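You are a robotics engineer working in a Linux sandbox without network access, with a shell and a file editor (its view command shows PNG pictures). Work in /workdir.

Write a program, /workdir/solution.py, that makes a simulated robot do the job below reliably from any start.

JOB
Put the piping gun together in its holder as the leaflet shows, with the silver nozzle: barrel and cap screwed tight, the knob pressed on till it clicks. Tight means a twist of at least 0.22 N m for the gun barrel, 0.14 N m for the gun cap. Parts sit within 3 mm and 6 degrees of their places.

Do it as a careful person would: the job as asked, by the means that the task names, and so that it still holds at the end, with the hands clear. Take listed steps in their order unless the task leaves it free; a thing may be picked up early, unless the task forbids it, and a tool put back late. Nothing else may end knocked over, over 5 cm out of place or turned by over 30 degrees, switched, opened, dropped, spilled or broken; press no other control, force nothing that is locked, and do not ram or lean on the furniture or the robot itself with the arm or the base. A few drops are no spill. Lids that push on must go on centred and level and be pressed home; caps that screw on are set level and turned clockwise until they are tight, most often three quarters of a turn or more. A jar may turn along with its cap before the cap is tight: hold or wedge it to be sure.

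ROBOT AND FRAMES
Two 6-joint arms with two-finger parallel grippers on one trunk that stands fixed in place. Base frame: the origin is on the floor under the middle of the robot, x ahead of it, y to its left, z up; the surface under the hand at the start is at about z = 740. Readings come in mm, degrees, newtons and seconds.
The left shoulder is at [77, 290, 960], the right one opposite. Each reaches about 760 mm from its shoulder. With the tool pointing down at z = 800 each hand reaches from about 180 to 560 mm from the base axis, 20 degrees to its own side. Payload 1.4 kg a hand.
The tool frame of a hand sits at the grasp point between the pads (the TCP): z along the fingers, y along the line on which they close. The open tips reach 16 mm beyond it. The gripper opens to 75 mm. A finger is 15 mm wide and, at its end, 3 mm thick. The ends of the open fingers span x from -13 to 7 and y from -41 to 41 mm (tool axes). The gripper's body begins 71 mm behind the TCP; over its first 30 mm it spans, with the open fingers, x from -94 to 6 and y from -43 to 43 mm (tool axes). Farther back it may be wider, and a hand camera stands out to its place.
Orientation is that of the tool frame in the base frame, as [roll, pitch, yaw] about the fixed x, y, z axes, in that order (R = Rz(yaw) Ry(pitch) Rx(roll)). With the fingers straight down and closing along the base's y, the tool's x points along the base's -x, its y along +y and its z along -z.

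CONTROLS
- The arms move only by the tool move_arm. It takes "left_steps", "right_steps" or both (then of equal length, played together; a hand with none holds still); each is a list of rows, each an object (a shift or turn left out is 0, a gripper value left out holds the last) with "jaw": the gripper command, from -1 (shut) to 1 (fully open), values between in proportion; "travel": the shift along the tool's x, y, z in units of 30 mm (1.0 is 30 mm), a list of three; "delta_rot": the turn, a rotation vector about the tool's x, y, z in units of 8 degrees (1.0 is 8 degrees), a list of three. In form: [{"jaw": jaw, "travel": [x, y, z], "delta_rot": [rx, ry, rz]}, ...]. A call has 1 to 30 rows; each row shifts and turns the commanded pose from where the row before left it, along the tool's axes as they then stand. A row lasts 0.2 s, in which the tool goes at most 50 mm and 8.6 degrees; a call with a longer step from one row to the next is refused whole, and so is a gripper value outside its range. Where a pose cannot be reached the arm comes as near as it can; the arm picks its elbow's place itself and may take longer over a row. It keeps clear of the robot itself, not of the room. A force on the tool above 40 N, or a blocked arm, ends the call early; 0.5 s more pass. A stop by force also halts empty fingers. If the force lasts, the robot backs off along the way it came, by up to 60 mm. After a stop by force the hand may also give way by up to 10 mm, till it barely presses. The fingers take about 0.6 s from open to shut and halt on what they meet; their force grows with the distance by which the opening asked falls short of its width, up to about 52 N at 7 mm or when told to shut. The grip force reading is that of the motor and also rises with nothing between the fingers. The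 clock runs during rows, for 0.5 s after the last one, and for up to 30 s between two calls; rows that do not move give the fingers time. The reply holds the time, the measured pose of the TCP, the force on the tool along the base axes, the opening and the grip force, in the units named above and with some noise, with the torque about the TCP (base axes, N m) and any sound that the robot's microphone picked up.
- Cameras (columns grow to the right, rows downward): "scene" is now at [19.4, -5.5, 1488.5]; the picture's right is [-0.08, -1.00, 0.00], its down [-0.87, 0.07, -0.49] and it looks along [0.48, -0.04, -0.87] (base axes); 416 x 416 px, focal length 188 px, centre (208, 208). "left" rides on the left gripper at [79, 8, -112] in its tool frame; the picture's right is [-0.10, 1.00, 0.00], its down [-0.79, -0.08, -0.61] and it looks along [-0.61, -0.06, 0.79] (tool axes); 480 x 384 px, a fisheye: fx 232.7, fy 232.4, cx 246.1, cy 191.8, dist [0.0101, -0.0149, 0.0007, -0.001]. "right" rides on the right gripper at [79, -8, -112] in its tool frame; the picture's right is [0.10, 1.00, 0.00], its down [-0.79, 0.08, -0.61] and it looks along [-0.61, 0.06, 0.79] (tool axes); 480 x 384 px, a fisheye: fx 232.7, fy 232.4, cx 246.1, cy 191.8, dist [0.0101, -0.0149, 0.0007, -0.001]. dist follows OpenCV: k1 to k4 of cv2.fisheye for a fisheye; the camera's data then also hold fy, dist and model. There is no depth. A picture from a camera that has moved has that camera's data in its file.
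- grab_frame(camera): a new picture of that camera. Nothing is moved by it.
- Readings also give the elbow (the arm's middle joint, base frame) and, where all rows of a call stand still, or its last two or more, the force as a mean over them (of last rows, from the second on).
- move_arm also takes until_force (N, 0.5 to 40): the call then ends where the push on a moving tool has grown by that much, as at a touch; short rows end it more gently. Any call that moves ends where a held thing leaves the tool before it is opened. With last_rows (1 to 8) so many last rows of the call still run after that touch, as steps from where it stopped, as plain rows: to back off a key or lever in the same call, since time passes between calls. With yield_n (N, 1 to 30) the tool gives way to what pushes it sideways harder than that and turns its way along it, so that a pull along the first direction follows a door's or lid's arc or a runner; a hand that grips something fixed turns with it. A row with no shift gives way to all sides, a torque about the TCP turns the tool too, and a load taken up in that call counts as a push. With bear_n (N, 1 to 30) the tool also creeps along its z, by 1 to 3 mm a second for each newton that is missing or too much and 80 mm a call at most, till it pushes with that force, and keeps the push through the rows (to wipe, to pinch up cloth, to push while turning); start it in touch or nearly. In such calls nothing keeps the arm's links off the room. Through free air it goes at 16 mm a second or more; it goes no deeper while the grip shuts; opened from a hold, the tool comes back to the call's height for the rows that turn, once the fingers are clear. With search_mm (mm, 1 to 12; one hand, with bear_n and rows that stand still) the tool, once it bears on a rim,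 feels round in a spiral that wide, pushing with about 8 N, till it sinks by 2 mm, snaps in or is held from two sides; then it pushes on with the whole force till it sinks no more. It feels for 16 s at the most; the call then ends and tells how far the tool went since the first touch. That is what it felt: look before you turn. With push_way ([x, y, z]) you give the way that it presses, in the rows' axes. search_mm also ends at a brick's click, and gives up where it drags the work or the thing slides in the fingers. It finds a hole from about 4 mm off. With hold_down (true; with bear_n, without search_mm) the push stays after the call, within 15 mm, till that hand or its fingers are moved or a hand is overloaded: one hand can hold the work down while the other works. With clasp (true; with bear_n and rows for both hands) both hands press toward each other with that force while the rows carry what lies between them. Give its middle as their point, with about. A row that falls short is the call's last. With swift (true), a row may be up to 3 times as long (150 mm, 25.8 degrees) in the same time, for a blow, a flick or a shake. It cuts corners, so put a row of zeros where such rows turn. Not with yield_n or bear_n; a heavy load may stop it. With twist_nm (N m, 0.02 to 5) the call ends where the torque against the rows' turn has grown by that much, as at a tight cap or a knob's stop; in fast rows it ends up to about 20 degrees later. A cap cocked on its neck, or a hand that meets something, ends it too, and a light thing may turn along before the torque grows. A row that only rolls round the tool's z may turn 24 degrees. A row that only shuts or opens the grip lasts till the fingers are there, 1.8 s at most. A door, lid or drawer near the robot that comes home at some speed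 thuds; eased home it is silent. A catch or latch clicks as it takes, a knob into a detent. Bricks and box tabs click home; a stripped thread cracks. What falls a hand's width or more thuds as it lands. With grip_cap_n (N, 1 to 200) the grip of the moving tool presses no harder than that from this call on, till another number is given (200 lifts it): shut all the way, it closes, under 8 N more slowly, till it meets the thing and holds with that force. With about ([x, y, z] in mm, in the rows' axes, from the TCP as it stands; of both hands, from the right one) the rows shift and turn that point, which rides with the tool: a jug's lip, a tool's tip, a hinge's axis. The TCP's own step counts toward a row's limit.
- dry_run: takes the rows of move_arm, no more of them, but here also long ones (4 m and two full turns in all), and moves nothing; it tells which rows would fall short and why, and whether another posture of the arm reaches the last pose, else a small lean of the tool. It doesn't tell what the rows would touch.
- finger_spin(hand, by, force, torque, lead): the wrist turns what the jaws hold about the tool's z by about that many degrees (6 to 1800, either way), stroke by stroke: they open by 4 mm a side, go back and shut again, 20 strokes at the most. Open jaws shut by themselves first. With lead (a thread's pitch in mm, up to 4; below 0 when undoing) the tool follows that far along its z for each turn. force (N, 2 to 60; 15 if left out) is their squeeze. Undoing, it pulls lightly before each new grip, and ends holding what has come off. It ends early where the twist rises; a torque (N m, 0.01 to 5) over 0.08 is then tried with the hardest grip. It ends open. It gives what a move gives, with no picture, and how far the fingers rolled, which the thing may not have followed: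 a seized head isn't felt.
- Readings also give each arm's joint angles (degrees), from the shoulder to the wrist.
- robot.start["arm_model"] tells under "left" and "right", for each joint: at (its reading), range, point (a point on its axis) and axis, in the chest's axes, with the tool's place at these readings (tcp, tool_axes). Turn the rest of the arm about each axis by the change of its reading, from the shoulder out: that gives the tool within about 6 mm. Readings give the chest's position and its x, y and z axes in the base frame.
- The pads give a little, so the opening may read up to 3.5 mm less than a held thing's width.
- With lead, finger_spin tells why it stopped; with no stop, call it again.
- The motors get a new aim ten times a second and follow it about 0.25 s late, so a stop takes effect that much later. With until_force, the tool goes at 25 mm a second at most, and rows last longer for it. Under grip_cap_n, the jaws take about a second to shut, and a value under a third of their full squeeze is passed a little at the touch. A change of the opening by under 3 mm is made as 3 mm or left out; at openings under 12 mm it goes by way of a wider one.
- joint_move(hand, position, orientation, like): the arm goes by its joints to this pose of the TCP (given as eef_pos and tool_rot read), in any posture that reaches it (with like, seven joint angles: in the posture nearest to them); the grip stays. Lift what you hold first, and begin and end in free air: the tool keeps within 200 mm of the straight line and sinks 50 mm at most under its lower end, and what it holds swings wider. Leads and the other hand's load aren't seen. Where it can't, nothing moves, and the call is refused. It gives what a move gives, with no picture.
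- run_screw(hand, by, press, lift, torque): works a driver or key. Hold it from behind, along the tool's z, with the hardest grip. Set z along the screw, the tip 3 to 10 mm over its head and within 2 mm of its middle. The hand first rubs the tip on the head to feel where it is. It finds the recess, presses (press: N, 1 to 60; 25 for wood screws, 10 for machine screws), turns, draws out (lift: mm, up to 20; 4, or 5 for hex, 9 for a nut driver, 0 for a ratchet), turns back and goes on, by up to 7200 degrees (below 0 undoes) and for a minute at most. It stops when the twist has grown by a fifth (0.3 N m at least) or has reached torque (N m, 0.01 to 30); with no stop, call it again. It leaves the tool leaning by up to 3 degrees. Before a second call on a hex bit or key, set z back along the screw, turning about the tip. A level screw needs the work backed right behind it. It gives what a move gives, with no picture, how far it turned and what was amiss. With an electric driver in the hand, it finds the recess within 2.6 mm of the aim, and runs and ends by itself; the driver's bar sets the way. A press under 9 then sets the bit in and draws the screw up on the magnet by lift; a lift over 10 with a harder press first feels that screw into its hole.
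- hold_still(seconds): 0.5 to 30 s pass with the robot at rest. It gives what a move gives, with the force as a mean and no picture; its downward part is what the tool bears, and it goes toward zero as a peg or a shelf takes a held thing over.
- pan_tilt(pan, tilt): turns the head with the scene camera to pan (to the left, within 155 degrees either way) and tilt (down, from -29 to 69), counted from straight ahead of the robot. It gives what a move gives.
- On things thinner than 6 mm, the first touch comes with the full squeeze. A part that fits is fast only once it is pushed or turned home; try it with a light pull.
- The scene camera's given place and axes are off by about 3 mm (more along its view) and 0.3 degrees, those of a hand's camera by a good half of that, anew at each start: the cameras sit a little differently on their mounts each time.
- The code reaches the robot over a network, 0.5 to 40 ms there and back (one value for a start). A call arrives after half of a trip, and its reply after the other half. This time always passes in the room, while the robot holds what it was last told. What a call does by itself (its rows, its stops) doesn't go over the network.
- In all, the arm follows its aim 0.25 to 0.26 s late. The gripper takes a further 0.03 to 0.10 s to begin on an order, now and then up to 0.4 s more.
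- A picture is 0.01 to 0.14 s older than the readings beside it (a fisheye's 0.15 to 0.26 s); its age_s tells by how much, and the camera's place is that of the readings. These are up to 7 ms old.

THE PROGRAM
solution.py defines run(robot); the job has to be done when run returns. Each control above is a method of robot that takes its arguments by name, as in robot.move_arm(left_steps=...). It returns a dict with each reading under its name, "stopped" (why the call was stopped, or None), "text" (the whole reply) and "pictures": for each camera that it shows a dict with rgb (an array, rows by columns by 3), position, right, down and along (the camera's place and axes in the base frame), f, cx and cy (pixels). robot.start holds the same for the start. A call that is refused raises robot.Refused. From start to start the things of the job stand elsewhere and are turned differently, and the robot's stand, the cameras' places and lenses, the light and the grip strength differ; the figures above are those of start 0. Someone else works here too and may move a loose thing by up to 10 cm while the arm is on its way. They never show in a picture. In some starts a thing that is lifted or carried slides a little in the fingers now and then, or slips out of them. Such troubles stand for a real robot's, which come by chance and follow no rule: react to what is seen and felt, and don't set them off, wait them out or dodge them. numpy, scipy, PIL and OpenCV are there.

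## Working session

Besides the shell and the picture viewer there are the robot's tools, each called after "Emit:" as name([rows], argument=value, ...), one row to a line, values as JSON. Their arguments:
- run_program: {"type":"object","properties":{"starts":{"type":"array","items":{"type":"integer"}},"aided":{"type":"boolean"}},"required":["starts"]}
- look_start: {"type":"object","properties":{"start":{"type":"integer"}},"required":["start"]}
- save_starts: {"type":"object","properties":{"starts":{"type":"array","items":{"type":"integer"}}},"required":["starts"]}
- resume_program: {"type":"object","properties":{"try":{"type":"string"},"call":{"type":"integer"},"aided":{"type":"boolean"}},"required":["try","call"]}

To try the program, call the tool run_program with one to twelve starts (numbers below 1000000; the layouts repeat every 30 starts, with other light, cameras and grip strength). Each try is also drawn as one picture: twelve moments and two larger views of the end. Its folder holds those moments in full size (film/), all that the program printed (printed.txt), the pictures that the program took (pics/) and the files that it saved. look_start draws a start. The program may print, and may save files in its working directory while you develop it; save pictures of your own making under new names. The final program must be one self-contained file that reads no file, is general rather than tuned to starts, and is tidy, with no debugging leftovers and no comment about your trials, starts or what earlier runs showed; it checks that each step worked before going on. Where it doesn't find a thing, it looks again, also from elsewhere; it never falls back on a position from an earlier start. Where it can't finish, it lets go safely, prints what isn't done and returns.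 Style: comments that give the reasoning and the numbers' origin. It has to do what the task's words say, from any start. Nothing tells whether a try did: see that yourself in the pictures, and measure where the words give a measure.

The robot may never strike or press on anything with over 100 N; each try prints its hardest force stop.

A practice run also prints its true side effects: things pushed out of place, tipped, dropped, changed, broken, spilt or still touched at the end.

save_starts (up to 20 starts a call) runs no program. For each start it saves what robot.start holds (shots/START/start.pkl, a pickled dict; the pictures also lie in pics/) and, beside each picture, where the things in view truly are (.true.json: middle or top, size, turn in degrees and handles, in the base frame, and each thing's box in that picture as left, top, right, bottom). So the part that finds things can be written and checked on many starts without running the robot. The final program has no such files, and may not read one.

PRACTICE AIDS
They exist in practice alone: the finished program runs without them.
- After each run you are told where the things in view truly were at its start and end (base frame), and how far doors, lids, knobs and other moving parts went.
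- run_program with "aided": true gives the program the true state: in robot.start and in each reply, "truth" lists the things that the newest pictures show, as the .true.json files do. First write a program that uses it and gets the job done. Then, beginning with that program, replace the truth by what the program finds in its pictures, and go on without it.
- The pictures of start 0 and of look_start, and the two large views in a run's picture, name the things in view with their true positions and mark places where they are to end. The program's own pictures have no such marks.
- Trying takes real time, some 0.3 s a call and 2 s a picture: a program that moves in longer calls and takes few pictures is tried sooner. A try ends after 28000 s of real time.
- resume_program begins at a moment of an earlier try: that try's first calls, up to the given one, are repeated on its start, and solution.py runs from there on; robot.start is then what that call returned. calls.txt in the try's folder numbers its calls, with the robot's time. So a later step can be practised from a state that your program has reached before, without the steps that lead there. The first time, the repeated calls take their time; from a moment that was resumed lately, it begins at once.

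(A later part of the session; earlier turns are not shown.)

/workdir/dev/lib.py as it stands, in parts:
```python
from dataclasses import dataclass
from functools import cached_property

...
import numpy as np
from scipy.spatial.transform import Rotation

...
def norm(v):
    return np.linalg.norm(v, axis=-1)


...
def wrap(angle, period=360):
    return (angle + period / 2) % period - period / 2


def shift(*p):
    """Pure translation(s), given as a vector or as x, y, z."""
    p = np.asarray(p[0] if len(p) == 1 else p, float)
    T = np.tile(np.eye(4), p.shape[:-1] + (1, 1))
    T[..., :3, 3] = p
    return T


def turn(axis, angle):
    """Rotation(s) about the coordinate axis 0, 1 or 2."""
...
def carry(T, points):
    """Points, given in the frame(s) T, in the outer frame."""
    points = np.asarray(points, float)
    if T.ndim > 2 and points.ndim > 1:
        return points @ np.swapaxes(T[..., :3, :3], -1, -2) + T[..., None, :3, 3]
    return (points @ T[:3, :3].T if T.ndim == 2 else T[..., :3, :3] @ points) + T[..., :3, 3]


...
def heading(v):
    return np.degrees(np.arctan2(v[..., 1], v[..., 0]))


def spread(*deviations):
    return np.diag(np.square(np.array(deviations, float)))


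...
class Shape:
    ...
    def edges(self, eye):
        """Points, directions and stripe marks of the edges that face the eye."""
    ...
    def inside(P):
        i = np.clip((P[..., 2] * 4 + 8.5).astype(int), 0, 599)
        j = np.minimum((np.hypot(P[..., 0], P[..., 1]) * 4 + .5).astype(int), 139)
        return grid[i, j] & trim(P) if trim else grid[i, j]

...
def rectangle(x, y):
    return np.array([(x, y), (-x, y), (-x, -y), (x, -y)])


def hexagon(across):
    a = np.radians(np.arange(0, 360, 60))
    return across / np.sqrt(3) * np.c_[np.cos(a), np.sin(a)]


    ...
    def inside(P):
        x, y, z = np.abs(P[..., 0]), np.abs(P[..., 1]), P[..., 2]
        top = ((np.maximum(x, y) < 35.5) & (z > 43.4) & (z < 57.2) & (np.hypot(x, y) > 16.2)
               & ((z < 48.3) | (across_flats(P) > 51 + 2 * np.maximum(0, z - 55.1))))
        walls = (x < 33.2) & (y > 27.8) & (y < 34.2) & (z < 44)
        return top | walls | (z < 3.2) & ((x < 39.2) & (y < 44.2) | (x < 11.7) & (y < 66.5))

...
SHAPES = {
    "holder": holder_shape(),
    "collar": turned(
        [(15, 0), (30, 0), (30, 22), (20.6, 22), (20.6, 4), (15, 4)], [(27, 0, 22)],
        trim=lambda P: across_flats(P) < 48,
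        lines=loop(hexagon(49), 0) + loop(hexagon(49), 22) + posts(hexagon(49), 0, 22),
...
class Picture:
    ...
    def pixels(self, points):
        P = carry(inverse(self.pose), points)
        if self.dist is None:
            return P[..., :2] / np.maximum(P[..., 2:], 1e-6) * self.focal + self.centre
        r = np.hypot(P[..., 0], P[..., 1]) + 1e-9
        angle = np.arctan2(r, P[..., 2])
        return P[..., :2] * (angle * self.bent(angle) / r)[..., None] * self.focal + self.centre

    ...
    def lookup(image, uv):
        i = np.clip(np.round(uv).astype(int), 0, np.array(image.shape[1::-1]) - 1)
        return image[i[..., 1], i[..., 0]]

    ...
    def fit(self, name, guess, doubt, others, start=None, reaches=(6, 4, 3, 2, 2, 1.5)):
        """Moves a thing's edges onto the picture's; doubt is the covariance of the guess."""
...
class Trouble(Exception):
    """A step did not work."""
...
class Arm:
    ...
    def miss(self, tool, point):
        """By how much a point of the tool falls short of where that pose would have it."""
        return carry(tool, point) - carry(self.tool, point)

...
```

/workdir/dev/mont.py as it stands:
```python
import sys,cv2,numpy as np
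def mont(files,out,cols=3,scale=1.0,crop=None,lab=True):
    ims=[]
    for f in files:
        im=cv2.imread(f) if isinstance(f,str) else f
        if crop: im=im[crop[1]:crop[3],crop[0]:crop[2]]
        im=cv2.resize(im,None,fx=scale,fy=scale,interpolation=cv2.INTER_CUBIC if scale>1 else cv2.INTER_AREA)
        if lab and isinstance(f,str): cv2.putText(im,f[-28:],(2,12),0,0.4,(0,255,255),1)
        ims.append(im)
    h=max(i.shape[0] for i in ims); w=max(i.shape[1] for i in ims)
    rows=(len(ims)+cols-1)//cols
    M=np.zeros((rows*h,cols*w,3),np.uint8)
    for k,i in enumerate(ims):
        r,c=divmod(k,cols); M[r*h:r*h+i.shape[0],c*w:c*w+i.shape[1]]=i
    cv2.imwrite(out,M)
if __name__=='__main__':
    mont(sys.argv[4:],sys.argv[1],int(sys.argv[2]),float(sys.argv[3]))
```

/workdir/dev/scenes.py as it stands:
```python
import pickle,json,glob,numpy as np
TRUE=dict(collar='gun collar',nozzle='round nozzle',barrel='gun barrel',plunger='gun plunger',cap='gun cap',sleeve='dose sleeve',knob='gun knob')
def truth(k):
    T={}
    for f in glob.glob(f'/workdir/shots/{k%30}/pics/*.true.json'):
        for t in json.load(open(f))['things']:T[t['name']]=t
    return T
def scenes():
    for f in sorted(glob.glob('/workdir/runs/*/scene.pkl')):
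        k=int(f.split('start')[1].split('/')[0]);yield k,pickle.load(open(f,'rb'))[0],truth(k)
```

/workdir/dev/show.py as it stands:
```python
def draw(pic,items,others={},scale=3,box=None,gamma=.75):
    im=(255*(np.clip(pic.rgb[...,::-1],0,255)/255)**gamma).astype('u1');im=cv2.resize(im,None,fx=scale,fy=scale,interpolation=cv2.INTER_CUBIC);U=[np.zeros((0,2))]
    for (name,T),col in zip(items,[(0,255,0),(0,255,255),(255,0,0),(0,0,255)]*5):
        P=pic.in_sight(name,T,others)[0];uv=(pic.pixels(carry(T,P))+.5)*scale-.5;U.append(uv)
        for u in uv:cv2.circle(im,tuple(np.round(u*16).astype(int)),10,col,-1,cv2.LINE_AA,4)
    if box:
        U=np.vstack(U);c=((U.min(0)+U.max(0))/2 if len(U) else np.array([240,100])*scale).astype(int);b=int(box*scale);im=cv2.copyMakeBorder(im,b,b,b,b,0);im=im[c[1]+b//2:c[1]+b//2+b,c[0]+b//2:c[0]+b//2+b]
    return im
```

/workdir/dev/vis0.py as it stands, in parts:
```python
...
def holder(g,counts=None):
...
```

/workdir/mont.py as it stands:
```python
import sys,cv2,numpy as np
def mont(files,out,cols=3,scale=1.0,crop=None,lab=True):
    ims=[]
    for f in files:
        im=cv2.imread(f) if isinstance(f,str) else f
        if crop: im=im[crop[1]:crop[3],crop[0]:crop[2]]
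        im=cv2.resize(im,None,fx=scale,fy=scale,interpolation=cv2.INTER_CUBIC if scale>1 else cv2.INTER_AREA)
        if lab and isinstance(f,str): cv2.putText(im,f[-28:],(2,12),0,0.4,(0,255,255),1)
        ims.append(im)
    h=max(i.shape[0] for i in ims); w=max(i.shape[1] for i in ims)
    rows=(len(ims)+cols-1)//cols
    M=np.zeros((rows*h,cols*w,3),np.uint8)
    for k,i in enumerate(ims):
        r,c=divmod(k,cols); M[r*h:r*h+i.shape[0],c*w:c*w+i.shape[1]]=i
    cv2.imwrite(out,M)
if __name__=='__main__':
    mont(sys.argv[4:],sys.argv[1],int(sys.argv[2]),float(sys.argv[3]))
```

```bash
cd /workdir
cat > src/60_survey.py <<'E'


# ---------------------------------------------------------------- finding things by colour

TABLE = 740.
MAP_ORIGIN, MAP_CELL, MAP_SIZE = np.array([0., -800.]), 4., (250, 400)   # what the arms can sweep
TINT = {"holder": "dark", "collar": "pink", "nozzle": "grey", "barrel": "white",
        "plunger": "white", "cap": "pink", "sleeve": "green", "knob": "pink"}
# A lying part rests on two rims: their radii and the z of each.
RIMS = {"collar": (24.5, 0, 24.5, 22), "nozzle": (6.1, 0, 19.5, 31.1), "barrel": (20, 0, 20, 90),
        "plunger": (17, 0, 6, 133), "cap": (25.9, 0, 25.9, 17), "sleeve": (11.3, 0, 11.3, 22),
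        "knob": (12.3, 0, 16.9, 9.2)}


def ramp(value, low, high):
    return np.clip((value - low) / (high - low), 0, 1)


def map_cells():
    return MAP_ORIGIN + MAP_CELL * np.moveaxis(np.indices(MAP_SIZE), 0, -1)


def length_of(name):
    return max(centre[2] + half[2] for centre, half, _ in SHAPES[name].blocks)


def middle_of(name, pose):
    return carry(pose, Z * length_of(name) / 2)


def hull_points(block):
    centre, (x, y, z), is_round = block
    corners = hexagon(2 * x * .93) if is_round else rectangle(x, y)
    return np.vstack([np.c_[corners, np.full(len(corners), s * z)] for s in (-1, 1)]) + centre


def resting_poses(name, step):
    """The ways in which a thing can rest on the table, with its middle over the origin."""
    if name == "holder":
        ways = [turn(2, a) for a in range(0, 180, step)]
    else:
        r0, z0, r1, z1 = RIMS[name]
        lying = shift(0, 0, r0 * np.cos(np.arctan2(r1 - r0, z1 - z0))) @ turn(
            1, 90 - np.degrees(np.arctan2(r1 - r0, z1 - z0)))
        ways = [np.eye(4)] + [turn(2, a) @ lying for a in range(0, 360, step)]
        if name != "plunger":
            ways.append(shift(0, 0, length_of(name)) @ turn(1, 180))
    return [shift(*-middle_of(name, T)[:2], TABLE) @ T for T in ways]


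class Colours:
    """A picture's colours as ratios to the table's, which takes out the light's and the lens's cast."""

    def __init__(self, picture, fixed):
        self.picture = picture
        cells = map_cells()
        self.cell_pixels = picture.pixels(np.dstack([cells, np.full(MAP_SIZE, TABLE)]))
        near = (picture.lookup(picture.usable, self.cell_pixels) > 0) & (
            norm((cells - (420, 0)) / (220, 330)) < 1)           # table for the most part
        logs = np.log(cv2.GaussianBlur(picture.rgb, (0, 0), .4 if picture.dist is None else 1) + 4)
        if near.any():
            logs -= np.median(picture.lookup(logs, self.cell_pixels[near]), 0)
        light, red, blue = logs.mean(-1), logs[..., 0] - logs[..., 1], logs[..., 2] - logs[..., 1]
        # Against the blue-grey table, whose own ratios scatter by 0.02 and stay the same in shadow,
        # pink has red 0.5, green red -0.4, and white, steel and the holder red - blue 0.1 to 0.15.
        plain = ramp(red, .25, .15) * ramp(red, -.12, -.02) * ramp(blue, -.25, -.15)
        table = ramp(np.hypot(red, blue), .085, .04) * ramp(light, -.7, -.45) * ramp(light, .35, .2)
        black = ramp(light, -.5, -.9)
        maps = {"table": table, "black": black,
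                "pink": ramp(red, .12, .36) * ramp(blue, -.12, -.02),
                "green": ramp(red, -.05, -.22),
                "white": plain * ramp(red - blue, .04, .12) * ramp(light, -.5, -.2),
                "dark": plain * ramp(light, -.3, -.5),
                "grey": np.maximum(plain * ramp(red - blue, .04, .12), black)}
        unseen = (picture.usable == 0) | self.outlines(fixed, 3)
        self.maps = {k: np.where(unseen, .5 * (k == "table"), v).astype(np.float32)
                     for k, v in maps.items()}

    def outlines(self, places, margin):
        mask = np.zeros_like(self.picture.usable)
        for name, pose in places.items():
            for centre, half, is_round in SHAPES[name].blocks:
                uv = self.picture.pixels(carry(pose, hull_points((centre, np.add(half, margin),
                                                                  is_round))))
                cv2.fillConvexPoly(mask, cv2.convexHull(np.round(uv).astype(np.int32)), 1)
        return mask > 0

    def table_top(self):
        """Of the map's cells: those that show bare table, and those within the table's edges."""
        bare = (self.picture.lookup(self.maps["table"], self.cell_pixels) > .5).astype(np.uint8)
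        bare = cv2.morphologyEx(bare, cv2.MORPH_OPEN, np.ones((3, 3), np.uint8))
        _, labels, stats, _ = cv2.connectedComponentsWithStats(bare)
        top = np.zeros_like(bare)
        if len(stats) > 1:
            largest = (labels == 1 + stats[1:, cv2.CC_STAT_AREA].argmax()).astype(np.uint8)
            cv2.fillConvexPoly(top, cv2.convexHull(cv2.findNonZero(largest)), 1)
        return bare > 0, cv2.erode(top, np.ones((5, 5), np.uint8)) > 0

    def value(self, tint, uv):
        flat = uv.reshape(len(uv), -1, 2).astype(np.float32)
        return cv2.remap(self.maps[tint], flat, None, cv2.INTER_LINEAR).mean(-1)

    def likeness(self, name, poses):
        """How far the thing's colour fills its outline at these poses, and stops there: up to 1."""
        grid = np.mgrid[-35:36:2.5, -35:36:2.5, 1:135:2.5].reshape(3, -1).T
        body = grid[SHAPES[name].inside(grid)]
        body = body[body[:, 2] > 26] if name == "nozzle" else body    # its cone mirrors the table
        body = body[np.random.default_rng(0).choice(len(body), 48)]
        rim = np.vstack([hull_points((c, np.add(h, 9), r)) for c, h, r in SHAPES[name].blocks])
        rim = self.picture.pixels(carry(poses, rim))
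        ways = hexagon(1).tolist() + hexagon(1)[:, ::-1].tolist()
        around = np.take_along_axis(rim, (rim @ np.transpose(ways)).argmax(1)[..., None], 1)
        tint = TINT[name]
        score = (self.value(tint, self.picture.pixels(carry(poses, body)))
                 * (1 - self.value(tint, around)) * (.4 + .6 * self.value("table", around)))
        upright = poses[:, 2, 2] > .9
        if name == "collar":
            score *= 1 - .4 * upright * self.value(tint, self.picture.pixels(carry(poses, Z * 9)))
        if name == "nozzle":
            bore = self.value("black", self.picture.pixels(carry(poses, Z * 32)))
            flange = self.value("black", self.picture.pixels(
                carry(poses, np.c_[hexagon(29), np.full(6, 33)])))
            score *= np.where(upright, bore * (1 - flange), .5)
        return score

    def candidates(self, name, allowed):
        """Up to four (likeness, pose) of a thing, the best first; allowed marks cells of the map."""
        cells, found = map_cells()[allowed], []
        lit = cv2.blur(self.maps[TINT[name]], (7, 7) if self.picture.dist is None else (25, 25))
        for way in resting_poses(name, 15 if name in ("holder", "barrel", "plunger") else 45):
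            offsets = np.c_[cells, np.zeros(len(cells))]
            glow = self.picture.lookup(lit, self.picture.pixels(offsets + middle_of(name, way)))
            offsets = offsets[glow > (.6 if name in ("holder", "barrel") else .1)]
            if len(offsets):
                poses = shift(offsets[::len(offsets) // 1500 + 1]) @ way
                # Parts are laid out standing, the barrel lying; another way takes better proof.
                usual = way[2, 2] > .9 if name != "barrel" else abs(way[2, 2]) < .5
                scores = self.likeness(name, poses) * (1 if usual else .8)
                found += [(scores[i], poses[i]) for i in np.argsort(-scores)[:200] if scores[i] > .1]
        best = []
        for score, pose in sorted(found, key=lambda item: -item[0]):
            if all(norm(middle_of(name, pose) - middle_of(name, other)) > 35 for _, other in best):
                best.append((float(score), pose))
                if len(best) == 4:
                    break
        return best

    def assign(self, names, allowed):
        """name: its candidates, less those that another thing explains better."""
        left = {name: self.candidates(name, allowed) for name in names}
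        done = {}
        while any(left.values()):
            name = max(left, key=lambda n: left[n][0][0] if left[n] else 0)
            done[name] = left.pop(name)
            taken = self.outlines({name: done[name][0][1]}, 2)
            left = {n: [c for c in found
                        if not self.picture.lookup(taken, self.picture.pixels(middle_of(n, c[1])))]
                    for n, found in left.items()}
        return done
E
cat src/[1-6]0*.py dev/show.py > dev/lib.py
cat > /tmp/a.py <<'E'
import sys,pickle,time;sys.path.insert(0,'dev')
from lib import *
from scenes import *
from mont import mont
np.set_printoptions(precision=2,suppress=True,linewidth=200)
ims=[]
for k,d,T in scenes():
    t0=time.time();p=Picture(d);C=Colours(p,{});bare,top=C.table_top()
    blobs=(top&~bare).astype('u1');tall=cv2.morphologyEx(blobs,cv2.MORPH_OPEN,np.ones((33,33),'u1'))>0
    H=C.candidates('holder',top&~tall);f=p.fit('holder',H[0][1],spread(5,5,1,.3,.3,6),{},reaches=(2,1.5,1.5));e=f.pose[:3,3]-T['nozzle block']['centre']-[10,-190,-10]
    s='%d H %.2f/%.2f %s %.1f |'%(k,H[0][0],H[1][0] if len(H)>1 else 0,e.round(),wrap(heading(f.pose[:3,0]),180))
    C=Colours(p,{'holder':f.pose});A=C.assign(TRUE,top&~tall)
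    for n in TRUE:
        c=A.get(n)
        s+=' %s %.2f/%.2f e%.0f z%.0f'%(n[:3],c[0][0],c[1][0] if len(c)>1 else 0,norm((middle_of(n,c[0][1])-T[TRUE[n]]['centre'])[:2]),c[0][1][2,2]) if c else ' %s NONE'%n
    print(s,round(time.time()-t0,1));ims.append(np.dstack([bare,top,tall])[::-1,::-1].astype('u1')*200)
mont(ims,'v/a.png',4)
E
python /tmp/a.py
```

```text
30 H 0.95/0.73 [-23.   1.   0.] 14.9 | col 0.77/0.39 e16 z0 noz 0.46/0.39 e630 z1 bar 0.92/0.68 e10 z0 plu 0.86/0.00 e13 z1 cap 0.95/0.93 e8 z1 sle 0.92/0.00 e6 z1 kno 0.95/0.59 e10 z1 0.9
31 H 0.90/0.71 [ 3. -4.  0.] 0.2 | col 0.84/0.38 e5 z1 noz 0.52/0.48 e13 z1 bar 0.95/0.69 e6 z0 plu 0.80/0.53 e7 z1 cap 0.91/0.80 e11 z1 sle 0.77/0.00 e4 z1 kno 0.96/0.63 e7 z1 0.9
32 H 0.94/0.78 [-18.   4.  -0.] 12.7 | col 0.92/0.44 e9 z1 noz 0.90/0.40 e8 z1 bar 0.99/0.77 e8 z0 plu 0.85/0.62 e9 z1 cap 0.93/0.93 e5 z1 sle 0.92/0.00 e7 z1 kno 0.97/0.75 e7 z1 0.8
33 H 0.94/0.79 [ 3. -8. -0.] 0.2 | col 0.93/0.41 e2 z1 noz 0.99/0.50 e3 z1 bar 0.98/0.69 e5 z0 plu 0.90/0.65 e9 z1 cap 0.96/0.95 e6 z1 sle 0.90/0.00 e6 z1 kno 0.96/0.59 e1 z1 1.2
34 H 0.90/0.71 [-12.   8.  -0.] -45.8 | col 0.90/0.38 e2 z1 noz 0.95/0.39 e4 z1 bar 0.99/0.72 e2 z0 plu 0.51/0.00 e6 z1 cap 0.93/0.88 e4 z1 sle 0.89/0.00 e2 z1 kno 0.96/0.60 e2 z1 1.4
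35 H 0.90/0.73 [-6. 14. -0.] -48.2 | col 0.77/0.48 e457 z0 noz 0.97/0.53 e8 z1 bar 0.99/0.70 e7 z0 plu 0.62/0.00 e58 z-0 cap 0.98/0.92 e465 z1 sle 0.96/0.00 e5 z1 kno 0.99/0.66 e5 z1 1.4
36 H 0.88/0.67 [-9.  6.  0.] -75.2 | col 0.89/0.00 e2 z1 noz 0.79/0.66 e5 z1 bar 0.97/0.70 e1 z0 plu 0.80/0.49 e8 z1 cap 0.92/0.88 e3 z1 sle 0.84/0.00 e1 z1 kno 0.96/0.64 e3 z1 1.4
37 H 0.91/0.72 [-17.   9.   0.] 25.1 | col 0.81/0.43 e4 z1 noz 0.90/0.38 e2 z1 bar 0.89/0.63 e4 z0 plu 0.53/0.47 e10 z1 cap 0.92/0.82 e6 z1 sle 0.92/0.00 e4 z1 kno 0.95/0.55 e4 z1 1.3
38 H 0.93/0.72 [-11.  11.   0.] -47.5 | col 0.75/0.43 e9 z0 noz 0.99/0.46 e2 z1 bar 0.98/0.67 e5 z0 plu 0.80/0.65 e4 z1 cap 0.92/0.90 e3 z1 sle 0.90/0.00 e1 z1 kno 0.95/0.53 e4 z1 1.4
39 H 0.97/0.74 [4. 4. 0.] 0.0 | col 0.76/0.59 e267 z0 noz 0.98/0.40 e6 z1 bar 0.96/0.67 e3 z0 plu 0.51/0.50 e149 z-0 cap 0.95/0.89 e271 z1 sle 0.95/0.00 e6 z1 kno 0.98/0.67 e5 z1 1.3
40 H 0.94/0.74 [-14.  12.   0.] -31.6 | col 0.72/0.36 e348 z0 noz 0.98/0.55 e4 z1 bar 0.97/0.76 e4 z0 plu 0.52/0.48 e284 z1 cap 0.92/0.85 e364 z1 sle 0.82/0.00 e4 z1 kno 0.94/0.65 e6 z1 1.3
41 H 0.92/0.70 [-11.  12.   0.] -32.4 | col 0.95/0.75 e4 z1 noz 0.99/0.56 e8 z1 bar 0.98/0.75 e3 z0 plu 0.69/0.54 e6 z1 cap 0.93/0.53 e4 z1 sle 0.97/0.00 e3 z1 kno 0.98/0.69 e4 z1 1.4
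```

```bash
cd /workdir
python - <<'E'
s=open('src/60_survey.py').read()
i=s.index('class Colours:')
s=s[:i]+'''@cache
def skin(name):
    """Points all over a thing's surface; the nozzle's cone is left out, for it mirrors the table."""
    grid = np.moveaxis(np.mgrid[-42:43:1.5, -69:70:1.5, -.8:137:1.5], 0, -1)
    solid = SHAPES[name].inside(grid)
    points = grid[solid & ~ndimage.binary_erosion(solid)]
    return points[points[:, 2] > 24] if name == "nozzle" else points


class Colours:
    """A picture's colours as ratios to the table's, which takes out the light's and the lens's cast."""

    def __init__(self, picture):
        self.picture = picture
        self.zoom = 2 if picture.dist is None else .35           # makes a pixel about 2 mm
        cells = map_cells()
        self.cell_pixels = self.pixels(np.dstack([cells, np.full(MAP_SIZE, TABLE)]))
        usable, rgb = (cv2.resize(image, None, fx=self.zoom, fy=self.zoom,
                                  interpolation=cv2.INTER_LINEAR if self.zoom > 1 else cv2.INTER_AREA)
                       for image in (picture.usable, picture.rgb))
        self.seen = usable > 0
        near = Picture.lookup(self.seen, self.cell_pixels) & (
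            norm((cells - (420, 0)) / (220, 330)) < 1)           # table for the most part
        logs = np.log(rgb + 4)
        if near.any():
            logs -= np.median(Picture.lookup(logs, self.cell_pixels[near]), 0)
        light, red, blue = logs.mean(-1), logs[..., 0] - logs[..., 1], logs[..., 2] - logs[..., 1]
        # Against the blue-grey table, whose own ratios scatter by 0.02 and stay the same in shadow,
        # pink has red 0.5, green red -0.4, and white, steel and the holder red - blue 0.1 to 0.15.
        plain = ramp(red, .25, .15) * ramp(red, -.12, -.02) * ramp(blue, -.25, -.15)
        grey = plain * ramp(red - blue, .03, .11)
        self.light = light
        self.maps = {
            "table": ramp(np.hypot(red, blue), .085, .04) * ramp(light, -.7, -.45) * ramp(light, .35, .2),
            "pink": ramp(red, .12, .36) * ramp(blue, -.12, -.02),
            "green": ramp(red, -.05, -.22),
            "white": grey * ramp(light, -.55, -.25),
            "dark": np.maximum(plain * ramp(light, -.3, -.5), ramp(light, -1, -1.2)),
            "grey": np.maximum(grey, ramp(light, -.5, -.8))}

    def pixels(self, points):
        return (self.picture.pixels(points) + .5) * self.zoom - .5

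    def on_level(self, uv, z):
        return self.picture.on_level((uv + .5) / self.zoom - .5, z)

    def outline(self, name, pose, margin):
        mask = np.zeros(self.seen.shape, np.uint8)
        for centre, half, is_round in SHAPES[name].blocks:
            uv = self.pixels(carry(pose, hull_points((centre, np.add(half, margin), is_round))))
            cv2.fillConvexPoly(mask, cv2.convexHull(np.round(uv).astype(np.int32)), 1)
        return mask > 0

    def table_top(self):
        """Of the map's cells: those within the table's edges, and those of them that are covered."""
        bare = (Picture.lookup(self.maps["table"], self.cell_pixels) > .5).astype(np.uint8)
        bare = cv2.morphologyEx(bare, cv2.MORPH_OPEN, np.ones((3, 3), np.uint8))
        _, labels, stats, _ = cv2.connectedComponentsWithStats(bare)
        if len(stats) < 2:
            raise Trouble("the table is not in sight")
        largest = (labels == 1 + stats[1:, cv2.CC_STAT_AREA].argmax()).astype(np.uint8)
        top = cv2.fillConvexPoly(np.zeros_like(bare), cv2.convexHull(cv2.findNonZero(largest)), 1)
        top = ndimage.binary_erosion(top, iterations=2)
        return top, top & (bare == 0)

    def keep_to(self, cells):
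        """Leaves out all that lies off these cells of the map."""
        v, u = np.indices(self.seen.shape)
        index = (self.on_level(np.dstack([u, v]), TABLE)[..., :2] - MAP_ORIGIN) / MAP_CELL
        self.seen &= Picture.lookup(cells, index[..., ::-1])

    def match(self, name, pose, tint, reach=12):
        """Slides a thing's outline over its colour: the best overlap (Dice's, 0 to 1) and its pose."""
        uv = self.pixels(carry(pose, skin(name)))
        corner = np.floor(uv.min(0)).astype(int) - 5
        size = np.ceil(uv.max(0)).astype(int) + 6 - corner
        if size.max() > 250:
            return 0., pose
        shape = np.zeros(size[::-1], np.float32)
        shape[tuple(np.round(uv - corner).astype(int).T[::-1])] = 1
        shape = cv2.morphologyEx(shape, cv2.MORPH_CLOSE, np.ones((2, 2)))
        around = cv2.dilate(shape, np.ones((9, 9)))
        shape = cv2.GaussianBlur(shape, (0, 0), 1)
        colour, seen = (cv2.warpAffine(image, np.c_[np.eye(2), reach - corner], tuple(size + 2 * reach))
                        for image in (tint, self.seen.astype(np.float32)))
        # What is out of sight counts as half a miss.
        both, theirs, ours = (cv2.matchTemplate(a, b, cv2.TM_CCORR) for a, b in (
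            (colour, shape), (colour * colour, around), (.5 + .5 * seen, shape * shape)))
        overlap = 2 * both / (theirs + ours)
        moved = np.array(np.unravel_index(overlap.argmax(), overlap.shape))[::-1] - reach
        middle = carry(pose, skin(name).mean(0))
        return float(overlap.max()), shift(
            self.on_level(self.pixels(middle) + moved, middle[2]) - middle) @ pose

    def hollow(self, pose, inner, outer, z):
        """How much darker an upright thing is at one radius than at another, from 0 to 1."""
        a, b = (Picture.lookup(self.light, self.pixels(carry(pose, np.c_[
            hexagon(r * np.sqrt(3)), np.full(6, z)]))).mean() for r in (inner, outer))
        return ramp(b - a, .05, .35)

    def candidates(self, name):
        """(Likeness, pose) of a thing at each patch of its colour, the best first."""
        tint = (self.maps[TINT[name]] * self.seen).astype(np.float32)
        centre, (radius, _, _), _ = max(SHAPES[name].blocks, key=lambda block: block[1][0])
        glow = cv2.GaussianBlur(tint, (0, 0), radius / 3)
        v, u = np.nonzero((glow == cv2.dilate(glow, np.ones((15, 15)))) & (glow > .2))
        found = []
        for k in np.argsort(-glow[v, u])[:14]:
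            tries = []
            for way in resting_poses(name, 15 if name in ("holder", "barrel", "plunger") else 45):
                bulk = carry(way, centre)
                pose = shift(self.on_level(np.array([u[k], v[k]]), bulk[2]) - bulk) @ way
                score, pose = self.match(name, pose, tint)
                # Parts are laid out standing, the barrel lying; another way takes better proof.
                if (way[2, 2] > .9) == (name == "barrel"):
                    score *= .7
                elif name in ("collar", "nozzle"):
                    score *= .5 + .5 * self.hollow(pose, *((9, 23, 22) if name == "collar" else (3, 16, 33)))
                elif name == "cap":
                    score *= 1 - .5 * self.hollow(pose, 12, 21, 17)
                tries.append((score, pose))
            found.append(max(tries, key=lambda item: item[0]))
        return sorted((item for item in found if item[0] > .3), key=lambda item: -item[0])

    def assign(self, names):
        """name: its candidates, less those that another thing explains better."""
        left, done = {name: self.candidates(name) for name in names}, {}
        while any(left.values()):
            name = max(left, key=lambda n: left[n][0][0] if left[n] else 0)
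            done[name] = left.pop(name)
            taken = self.outline(name, done[name][0][1], 2)
            left = {n: [c for c in found if Picture.lookup(
                taken, self.pixels(carry(c[1], skin(n)))).mean() < .5] for n, found in left.items()}
        return done
'''
open('src/60_survey.py','w').write(s)
s=open('src/10_geometry.py').read()
s=s.replace("import cached_property","import cache, cached_property").replace("from scipy.spatial","from scipy import ndimage\nfrom scipy.spatial")
open('src/10_geometry.py','w').write(s)
E
cat src/[1-6]0*.py dev/show.py > dev/lib.py
cat > /tmp/a.py <<'E'
import sys,pickle,time;sys.path.insert(0,'dev')
from lib import *
from scenes import *
from mont import mont
np.set_printoptions(precision=2,suppress=True,linewidth=200)
ims=[]
for k,d,T in scenes():
    t0=time.time();p=Picture(d);C=Colours(p);top,cov=C.table_top()
    tall=ndimage.binary_dilation(cv2.morphologyEx(cov.astype('u1'),cv2.MORPH_OPEN,np.ones((33,33),'u1')),iterations=4)&cov
    C.keep_to(top&~tall)
    H=C.candidates('holder');f=p.fit('holder',H[0][1],spread(3,3,1,.3,.3,6),{},reaches=(1.5,1.5,1.5));e=f.pose[:3,3]-T['nozzle block']['centre']-[10,-190,-10]
    s='%d H %.2f/%.2f %s %.1f |'%(k,H[0][0],H[1][0] if len(H)>1 else 0,e.round(),wrap(heading(f.pose[:3,0]),180))
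    C.seen&=~C.outline('holder',f.pose,3);A=C.assign(TRUE)
    for n in TRUE:
        c=A.get(n)
        s+=' %s %.2f/%.2f e%.0f z%.0f'%(n[:3],c[0][0],c[1][0] if len(c)>1 else 0,norm((middle_of(n,c[0][1])-T[TRUE[n]]['centre'])[:2]),c[0][1][2,2]) if c else ' %s NONE'%n
    print(s,round(time.time()-t0,1));ims.append(np.dstack([cov,top,tall])[::-1,::-1].astype('u1')*200)
mont(ims,'v/a.png',4)
E
python /tmp/a.py
```

```text
30 H 0.96/0.00 [-8. -3. -0.] -1.1 | col 0.93/0.55 e3 z1 noz 0.93/0.84 e4 z1 bar 0.97/0.82 e6 z0 plu 0.96/0.65 e7 z1 cap 0.97/0.69 e8 z1 sle 0.98/0.00 e4 z1 kno 0.98/0.73 e6 z1 2.0
31 H 0.94/0.48 [ 3. -4.  0.] 0.2 | col 0.93/0.73 e6 z1 noz 0.89/0.83 e5 z1 bar 0.98/0.80 e7 z0 plu 0.96/0.63 e7 z1 cap 0.98/0.80 e7 z1 sle 0.97/0.00 e5 z1 kno 0.99/0.82 e6 z1 2.3
32 H 0.97/0.49 [-5. -2. -0.] -0.1 | col 0.92/0.55 e2 z1 noz 0.89/0.86 e2 z1 bar 0.97/0.70 e4 z0 plu 0.97/0.73 e1 z1 cap 0.98/0.76 e3 z1 sle 0.97/0.00 e5 z1 kno 0.99/0.73 e4 z1 1.8
33 H 0.97/0.67 [ 3.  2. -0.] 0.4 | col 0.92/0.69 e5 z1 noz 0.84/0.83 e629 z1 bar 0.98/0.86 e8 z0 plu 0.97/0.65 e11 z1 cap 0.97/0.78 e8 z1 sle 0.93/0.00 e6 z1 kno 0.98/0.85 e5 z1 3.1
34 H 0.96/0.37 [ 0. -0. -0.] -0.0 | col 0.74/0.73 e3 z1 noz 0.92/0.86 e4 z1 bar 0.99/0.68 e4 z0 plu 0.88/0.59 e8 z1 cap 0.98/0.67 e5 z1 sle 0.97/0.00 e5 z1 kno 0.99/0.75 e3 z1 1.5
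35 H 0.96/0.53 [ 2.  3. -0.] 0.1 | col 0.92/0.81 e9 z1 noz 0.84/0.83 e479 z1 bar 0.93/0.93 e9 z0 plu 0.82/0.65 e9 z1 cap 0.98/0.78 e8 z1 sle 0.97/0.00 e6 z1 kno 0.99/0.85 e8 z1 2.9
36 H 0.95/0.56 [ 1.  1. -0.] -0.3 | col 0.78/0.53 e6 z1 noz 0.91/0.85 e6 z1 bar 0.98/0.77 e9 z0 plu 0.97/0.61 e6 z1 cap 0.98/0.75 e5 z1 sle 0.97/0.00 e4 z1 kno 0.99/0.71 e5 z1 1.8
37 H 0.95/0.50 [-1. -2.  0.] 0.3 | col 0.82/0.80 e791 z1 noz 0.84/0.84 e590 z1 bar 0.91/0.87 e6 z0 plu 0.88/0.70 e5 z1 cap 0.98/0.74 e4 z1 sle 0.99/0.00 e2 z1 kno 0.99/0.83 e5 z1 2.0
38 H 0.95/0.56 [ 1.  1. -0.] -0.0 | col 0.93/0.80 e4 z1 noz 0.83/0.82 e432 z1 bar 0.99/0.88 e5 z0 plu 0.97/0.70 e6 z1 cap 0.98/0.69 e4 z1 sle 0.99/0.00 e6 z1 kno 0.99/0.85 e6 z1 2.4
39 H 0.97/0.69 [ 4.  4. -0.] 0.0 | col 0.94/0.81 e11 z1 noz 0.87/0.86 e9 z1 bar 0.98/0.65 e9 z0 plu 0.85/0.59 e13 z1 cap 0.98/0.76 e11 z1 sle 0.96/0.00 e8 z1 kno 0.99/0.83 e9 z1 2.3
40 H 0.97/0.00 [-3.  3. -0.] 0.0 | col 0.91/0.85 e6 z1 noz 0.86/0.84 e549 z1 bar 0.98/0.88 e5 z0 plu 0.94/0.62 e4 z1 cap 0.98/0.69 e3 z1 sle 0.98/0.00 e6 z1 kno 0.98/0.80 e6 z1 1.7
41 H 0.97/0.52 [1. 3. 0.] -0.2 | col 0.94/0.56 e6 z1 noz 0.90/0.86 e9 z1 bar 0.98/0.74 e8 z0 plu 0.98/0.61 e5 z1 cap 0.98/0.79 e8 z1 sle 0.97/0.00 e6 z1 kno 0.99/0.74 e5 z1 2.1
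```

```bash
cd /workdir
python - <<'E'
s=open('src/60_survey.py').read()
old=s[s.index("        logs = np.log(rgb + 4)"):s.index("    def pixels(self, points):")]
new='''        rgb = (rgb + 4) / np.median(Picture.lookup(rgb + 4, self.cell_pixels[near]), 0)
        logs, wide = np.log(rgb), np.log(cv2.GaussianBlur(rgb, (0, 0), 3))
        light, red, blue = logs.mean(-1), logs[..., 0] - logs[..., 1], logs[..., 2] - logs[..., 1]
        # Against the blue-grey table, whose own ratios scatter by 0.02 and stay the same in shadow,
        # pink has red 0.5 and blue 0.1, green red -0.4, wood and gold blue -0.4 or less, and white,
        # steel and the holder red - blue 0.1 to 0.15. A black hole takes the hue of its rim.
        plain = ramp(red, .25, .15) * ramp(red, -.12, -.02) * ramp(blue, -.25, -.15)
        plain_rim = ramp(norm(wide - wide.mean(-1, keepdims=True)), .25, .15)
        grey = plain * ramp(red - blue, .03, .11)
        self.light = light
        self.maps = {
            "table": ramp(np.hypot(red, blue), .085, .04) * ramp(light, -.7, -.45) * ramp(light, .35, .2),
            "pink": ramp(red, .12, .36) * ramp(blue, -.06, .02),
            "green": ramp(red, -.05, -.22),
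            "white": grey * ramp(light, -.55, -.25),
            "dark": np.maximum(plain * ramp(light, -.3, -.5), plain_rim * ramp(light, -1, -1.2)),
            "grey": plain_rim * np.maximum(grey, ramp(light, -.5, -.8))}

'''
s=s.replace(old,new)
s=s.replace('''    def assign(self, names):
        """name: its candidates, less those that another thing explains better."""
        left, done = {name: self.candidates(name) for name in names}, {}
''','''    def assign(self, names, holder):
        """name: its candidates, less those that another thing explains better."""
        left, done = {}, {}
        for name in names:                   # what lies far from the holder is more likely the mill's
            found = [(score * (1 - .3 * ramp(norm(pose[:2, 3] - holder[:2, 3]), 350, 550)), pose)
                     for score, pose in self.candidates(name)]
            left[name] = sorted(found, key=lambda item: -item[0])
''')
open('src/60_survey.py','w').write(s)
E
cat src/[1-6]0*.py dev/show.py > dev/lib.py; sed -i 's/C.assign(TRUE)/C.assign(TRUE,f.pose)/' /tmp/a.py; cp /tmp/a.py dev/t_survey.py; python /tmp/a.py
```

```text
30 H 0.96/0.00 [-8. -3. -0.] -1.1 | col 0.93/0.39 e3 z1 noz 0.93/0.47 e4 z1 bar 0.97/0.82 e6 z0 plu 0.96/0.65 e7 z1 cap 0.97/0.69 e8 z1 sle 0.98/0.00 e4 z1 kno 0.98/0.73 e6 z1 2.1
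31 H 0.94/0.46 [ 3. -4.  0.] 0.2 | col 0.93/0.36 e6 z1 noz 0.89/0.55 e5 z1 bar 0.98/0.80 e7 z0 plu 0.96/0.57 e7 z1 cap 0.98/0.68 e7 z1 sle 0.97/0.00 e5 z1 kno 0.99/0.74 e6 z1 2.1
32 H 0.97/0.42 [-5. -2. -0.] -0.1 | col 0.92/0.38 e2 z1 noz 0.89/0.55 e2 z1 bar 0.97/0.49 e4 z0 plu 0.97/0.73 e1 z1 cap 0.98/0.68 e3 z1 sle 0.97/0.00 e5 z1 kno 0.99/0.73 e4 z1 1.7
33 H 0.97/0.57 [ 3.  2. -0.] 0.4 | col 0.92/0.39 e5 z1 noz 0.78/0.59 e6 z1 bar 0.98/0.72 e8 z0 plu 0.97/0.62 e11 z1 cap 0.97/0.67 e8 z1 sle 0.93/0.00 e6 z1 kno 0.98/0.77 e5 z1 2.9
34 H 0.96/0.00 [ 0. -0. -0.] -0.0 | col 0.74/0.50 e3 z1 noz 0.92/0.59 e4 z1 bar 0.99/0.66 e4 z0 plu 0.88/0.45 e8 z1 cap 0.98/0.67 e5 z1 sle 0.97/0.00 e5 z1 kno 0.99/0.72 e3 z1 1.7
35 H 0.96/0.53 [ 2.  3. -0.] 0.1 | col 0.92/0.49 e9 z1 noz 0.79/0.60 e6 z1 bar 0.93/0.93 e9 z0 plu 0.82/0.60 e9 z1 cap 0.98/0.67 e8 z1 sle 0.97/0.00 e6 z1 kno 0.99/0.73 e8 z1 2.8
36 H 0.95/0.00 [ 1.  1. -0.] -0.3 | col 0.78/0.38 e6 z1 noz 0.91/0.54 e6 z1 bar 0.98/0.77 e9 z0 plu 0.97/0.56 e6 z1 cap 0.98/0.68 e5 z1 sle 0.97/0.00 e4 z1 kno 0.99/0.71 e5 z1 1.7
37 H 0.95/0.50 [-1. -2.  0.] 0.3 | col 0.80/0.54 e3 z1 noz 0.82/0.53 e3 z1 bar 0.91/0.72 e6 z0 plu 0.88/0.70 e5 z1 cap 0.98/0.74 e4 z1 sle 0.99/0.00 e2 z1 kno 0.99/0.73 e5 z1 2.1
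38 H 0.95/0.56 [ 1.  1. -0.] -0.0 | col 0.93/0.53 e4 z1 noz 0.79/0.54 e6 z1 bar 0.99/0.76 e5 z0 plu 0.97/0.70 e6 z1 cap 0.98/0.69 e4 z1 sle 0.99/0.00 e6 z1 kno 0.99/0.73 e6 z1 2.3
39 H 0.97/0.69 [ 4.  4. -0.] 0.0 | col 0.94/0.55 e11 z1 noz 0.86/0.65 e9 z1 bar 0.98/0.65 e9 z0 plu 0.85/0.45 e13 z1 cap 0.98/0.68 e11 z1 sle 0.96/0.00 e8 z1 kno 0.99/0.75 e9 z1 2.4
40 H 0.97/0.00 [-3.  3. -0.] 0.0 | col 0.91/0.50 e6 z1 noz 0.84/0.56 e6 z1 bar 0.98/0.69 e5 z0 plu 0.94/0.61 e4 z1 cap 0.98/0.69 e3 z1 sle 0.98/0.00 e6 z1 kno 0.98/0.76 e6 z1 2.2
41 H 0.97/0.00 [1. 3. 0.] -0.2 | col 0.94/0.40 e6 z1 noz 0.90/0.57 e9 z1 bar 0.98/0.74 e8 z0 plu 0.98/0.47 e5 z1 cap 0.98/0.68 e8 z1 sle 0.97/0.00 e6 z1 kno 0.99/0.74 e5 z1 2.2
```

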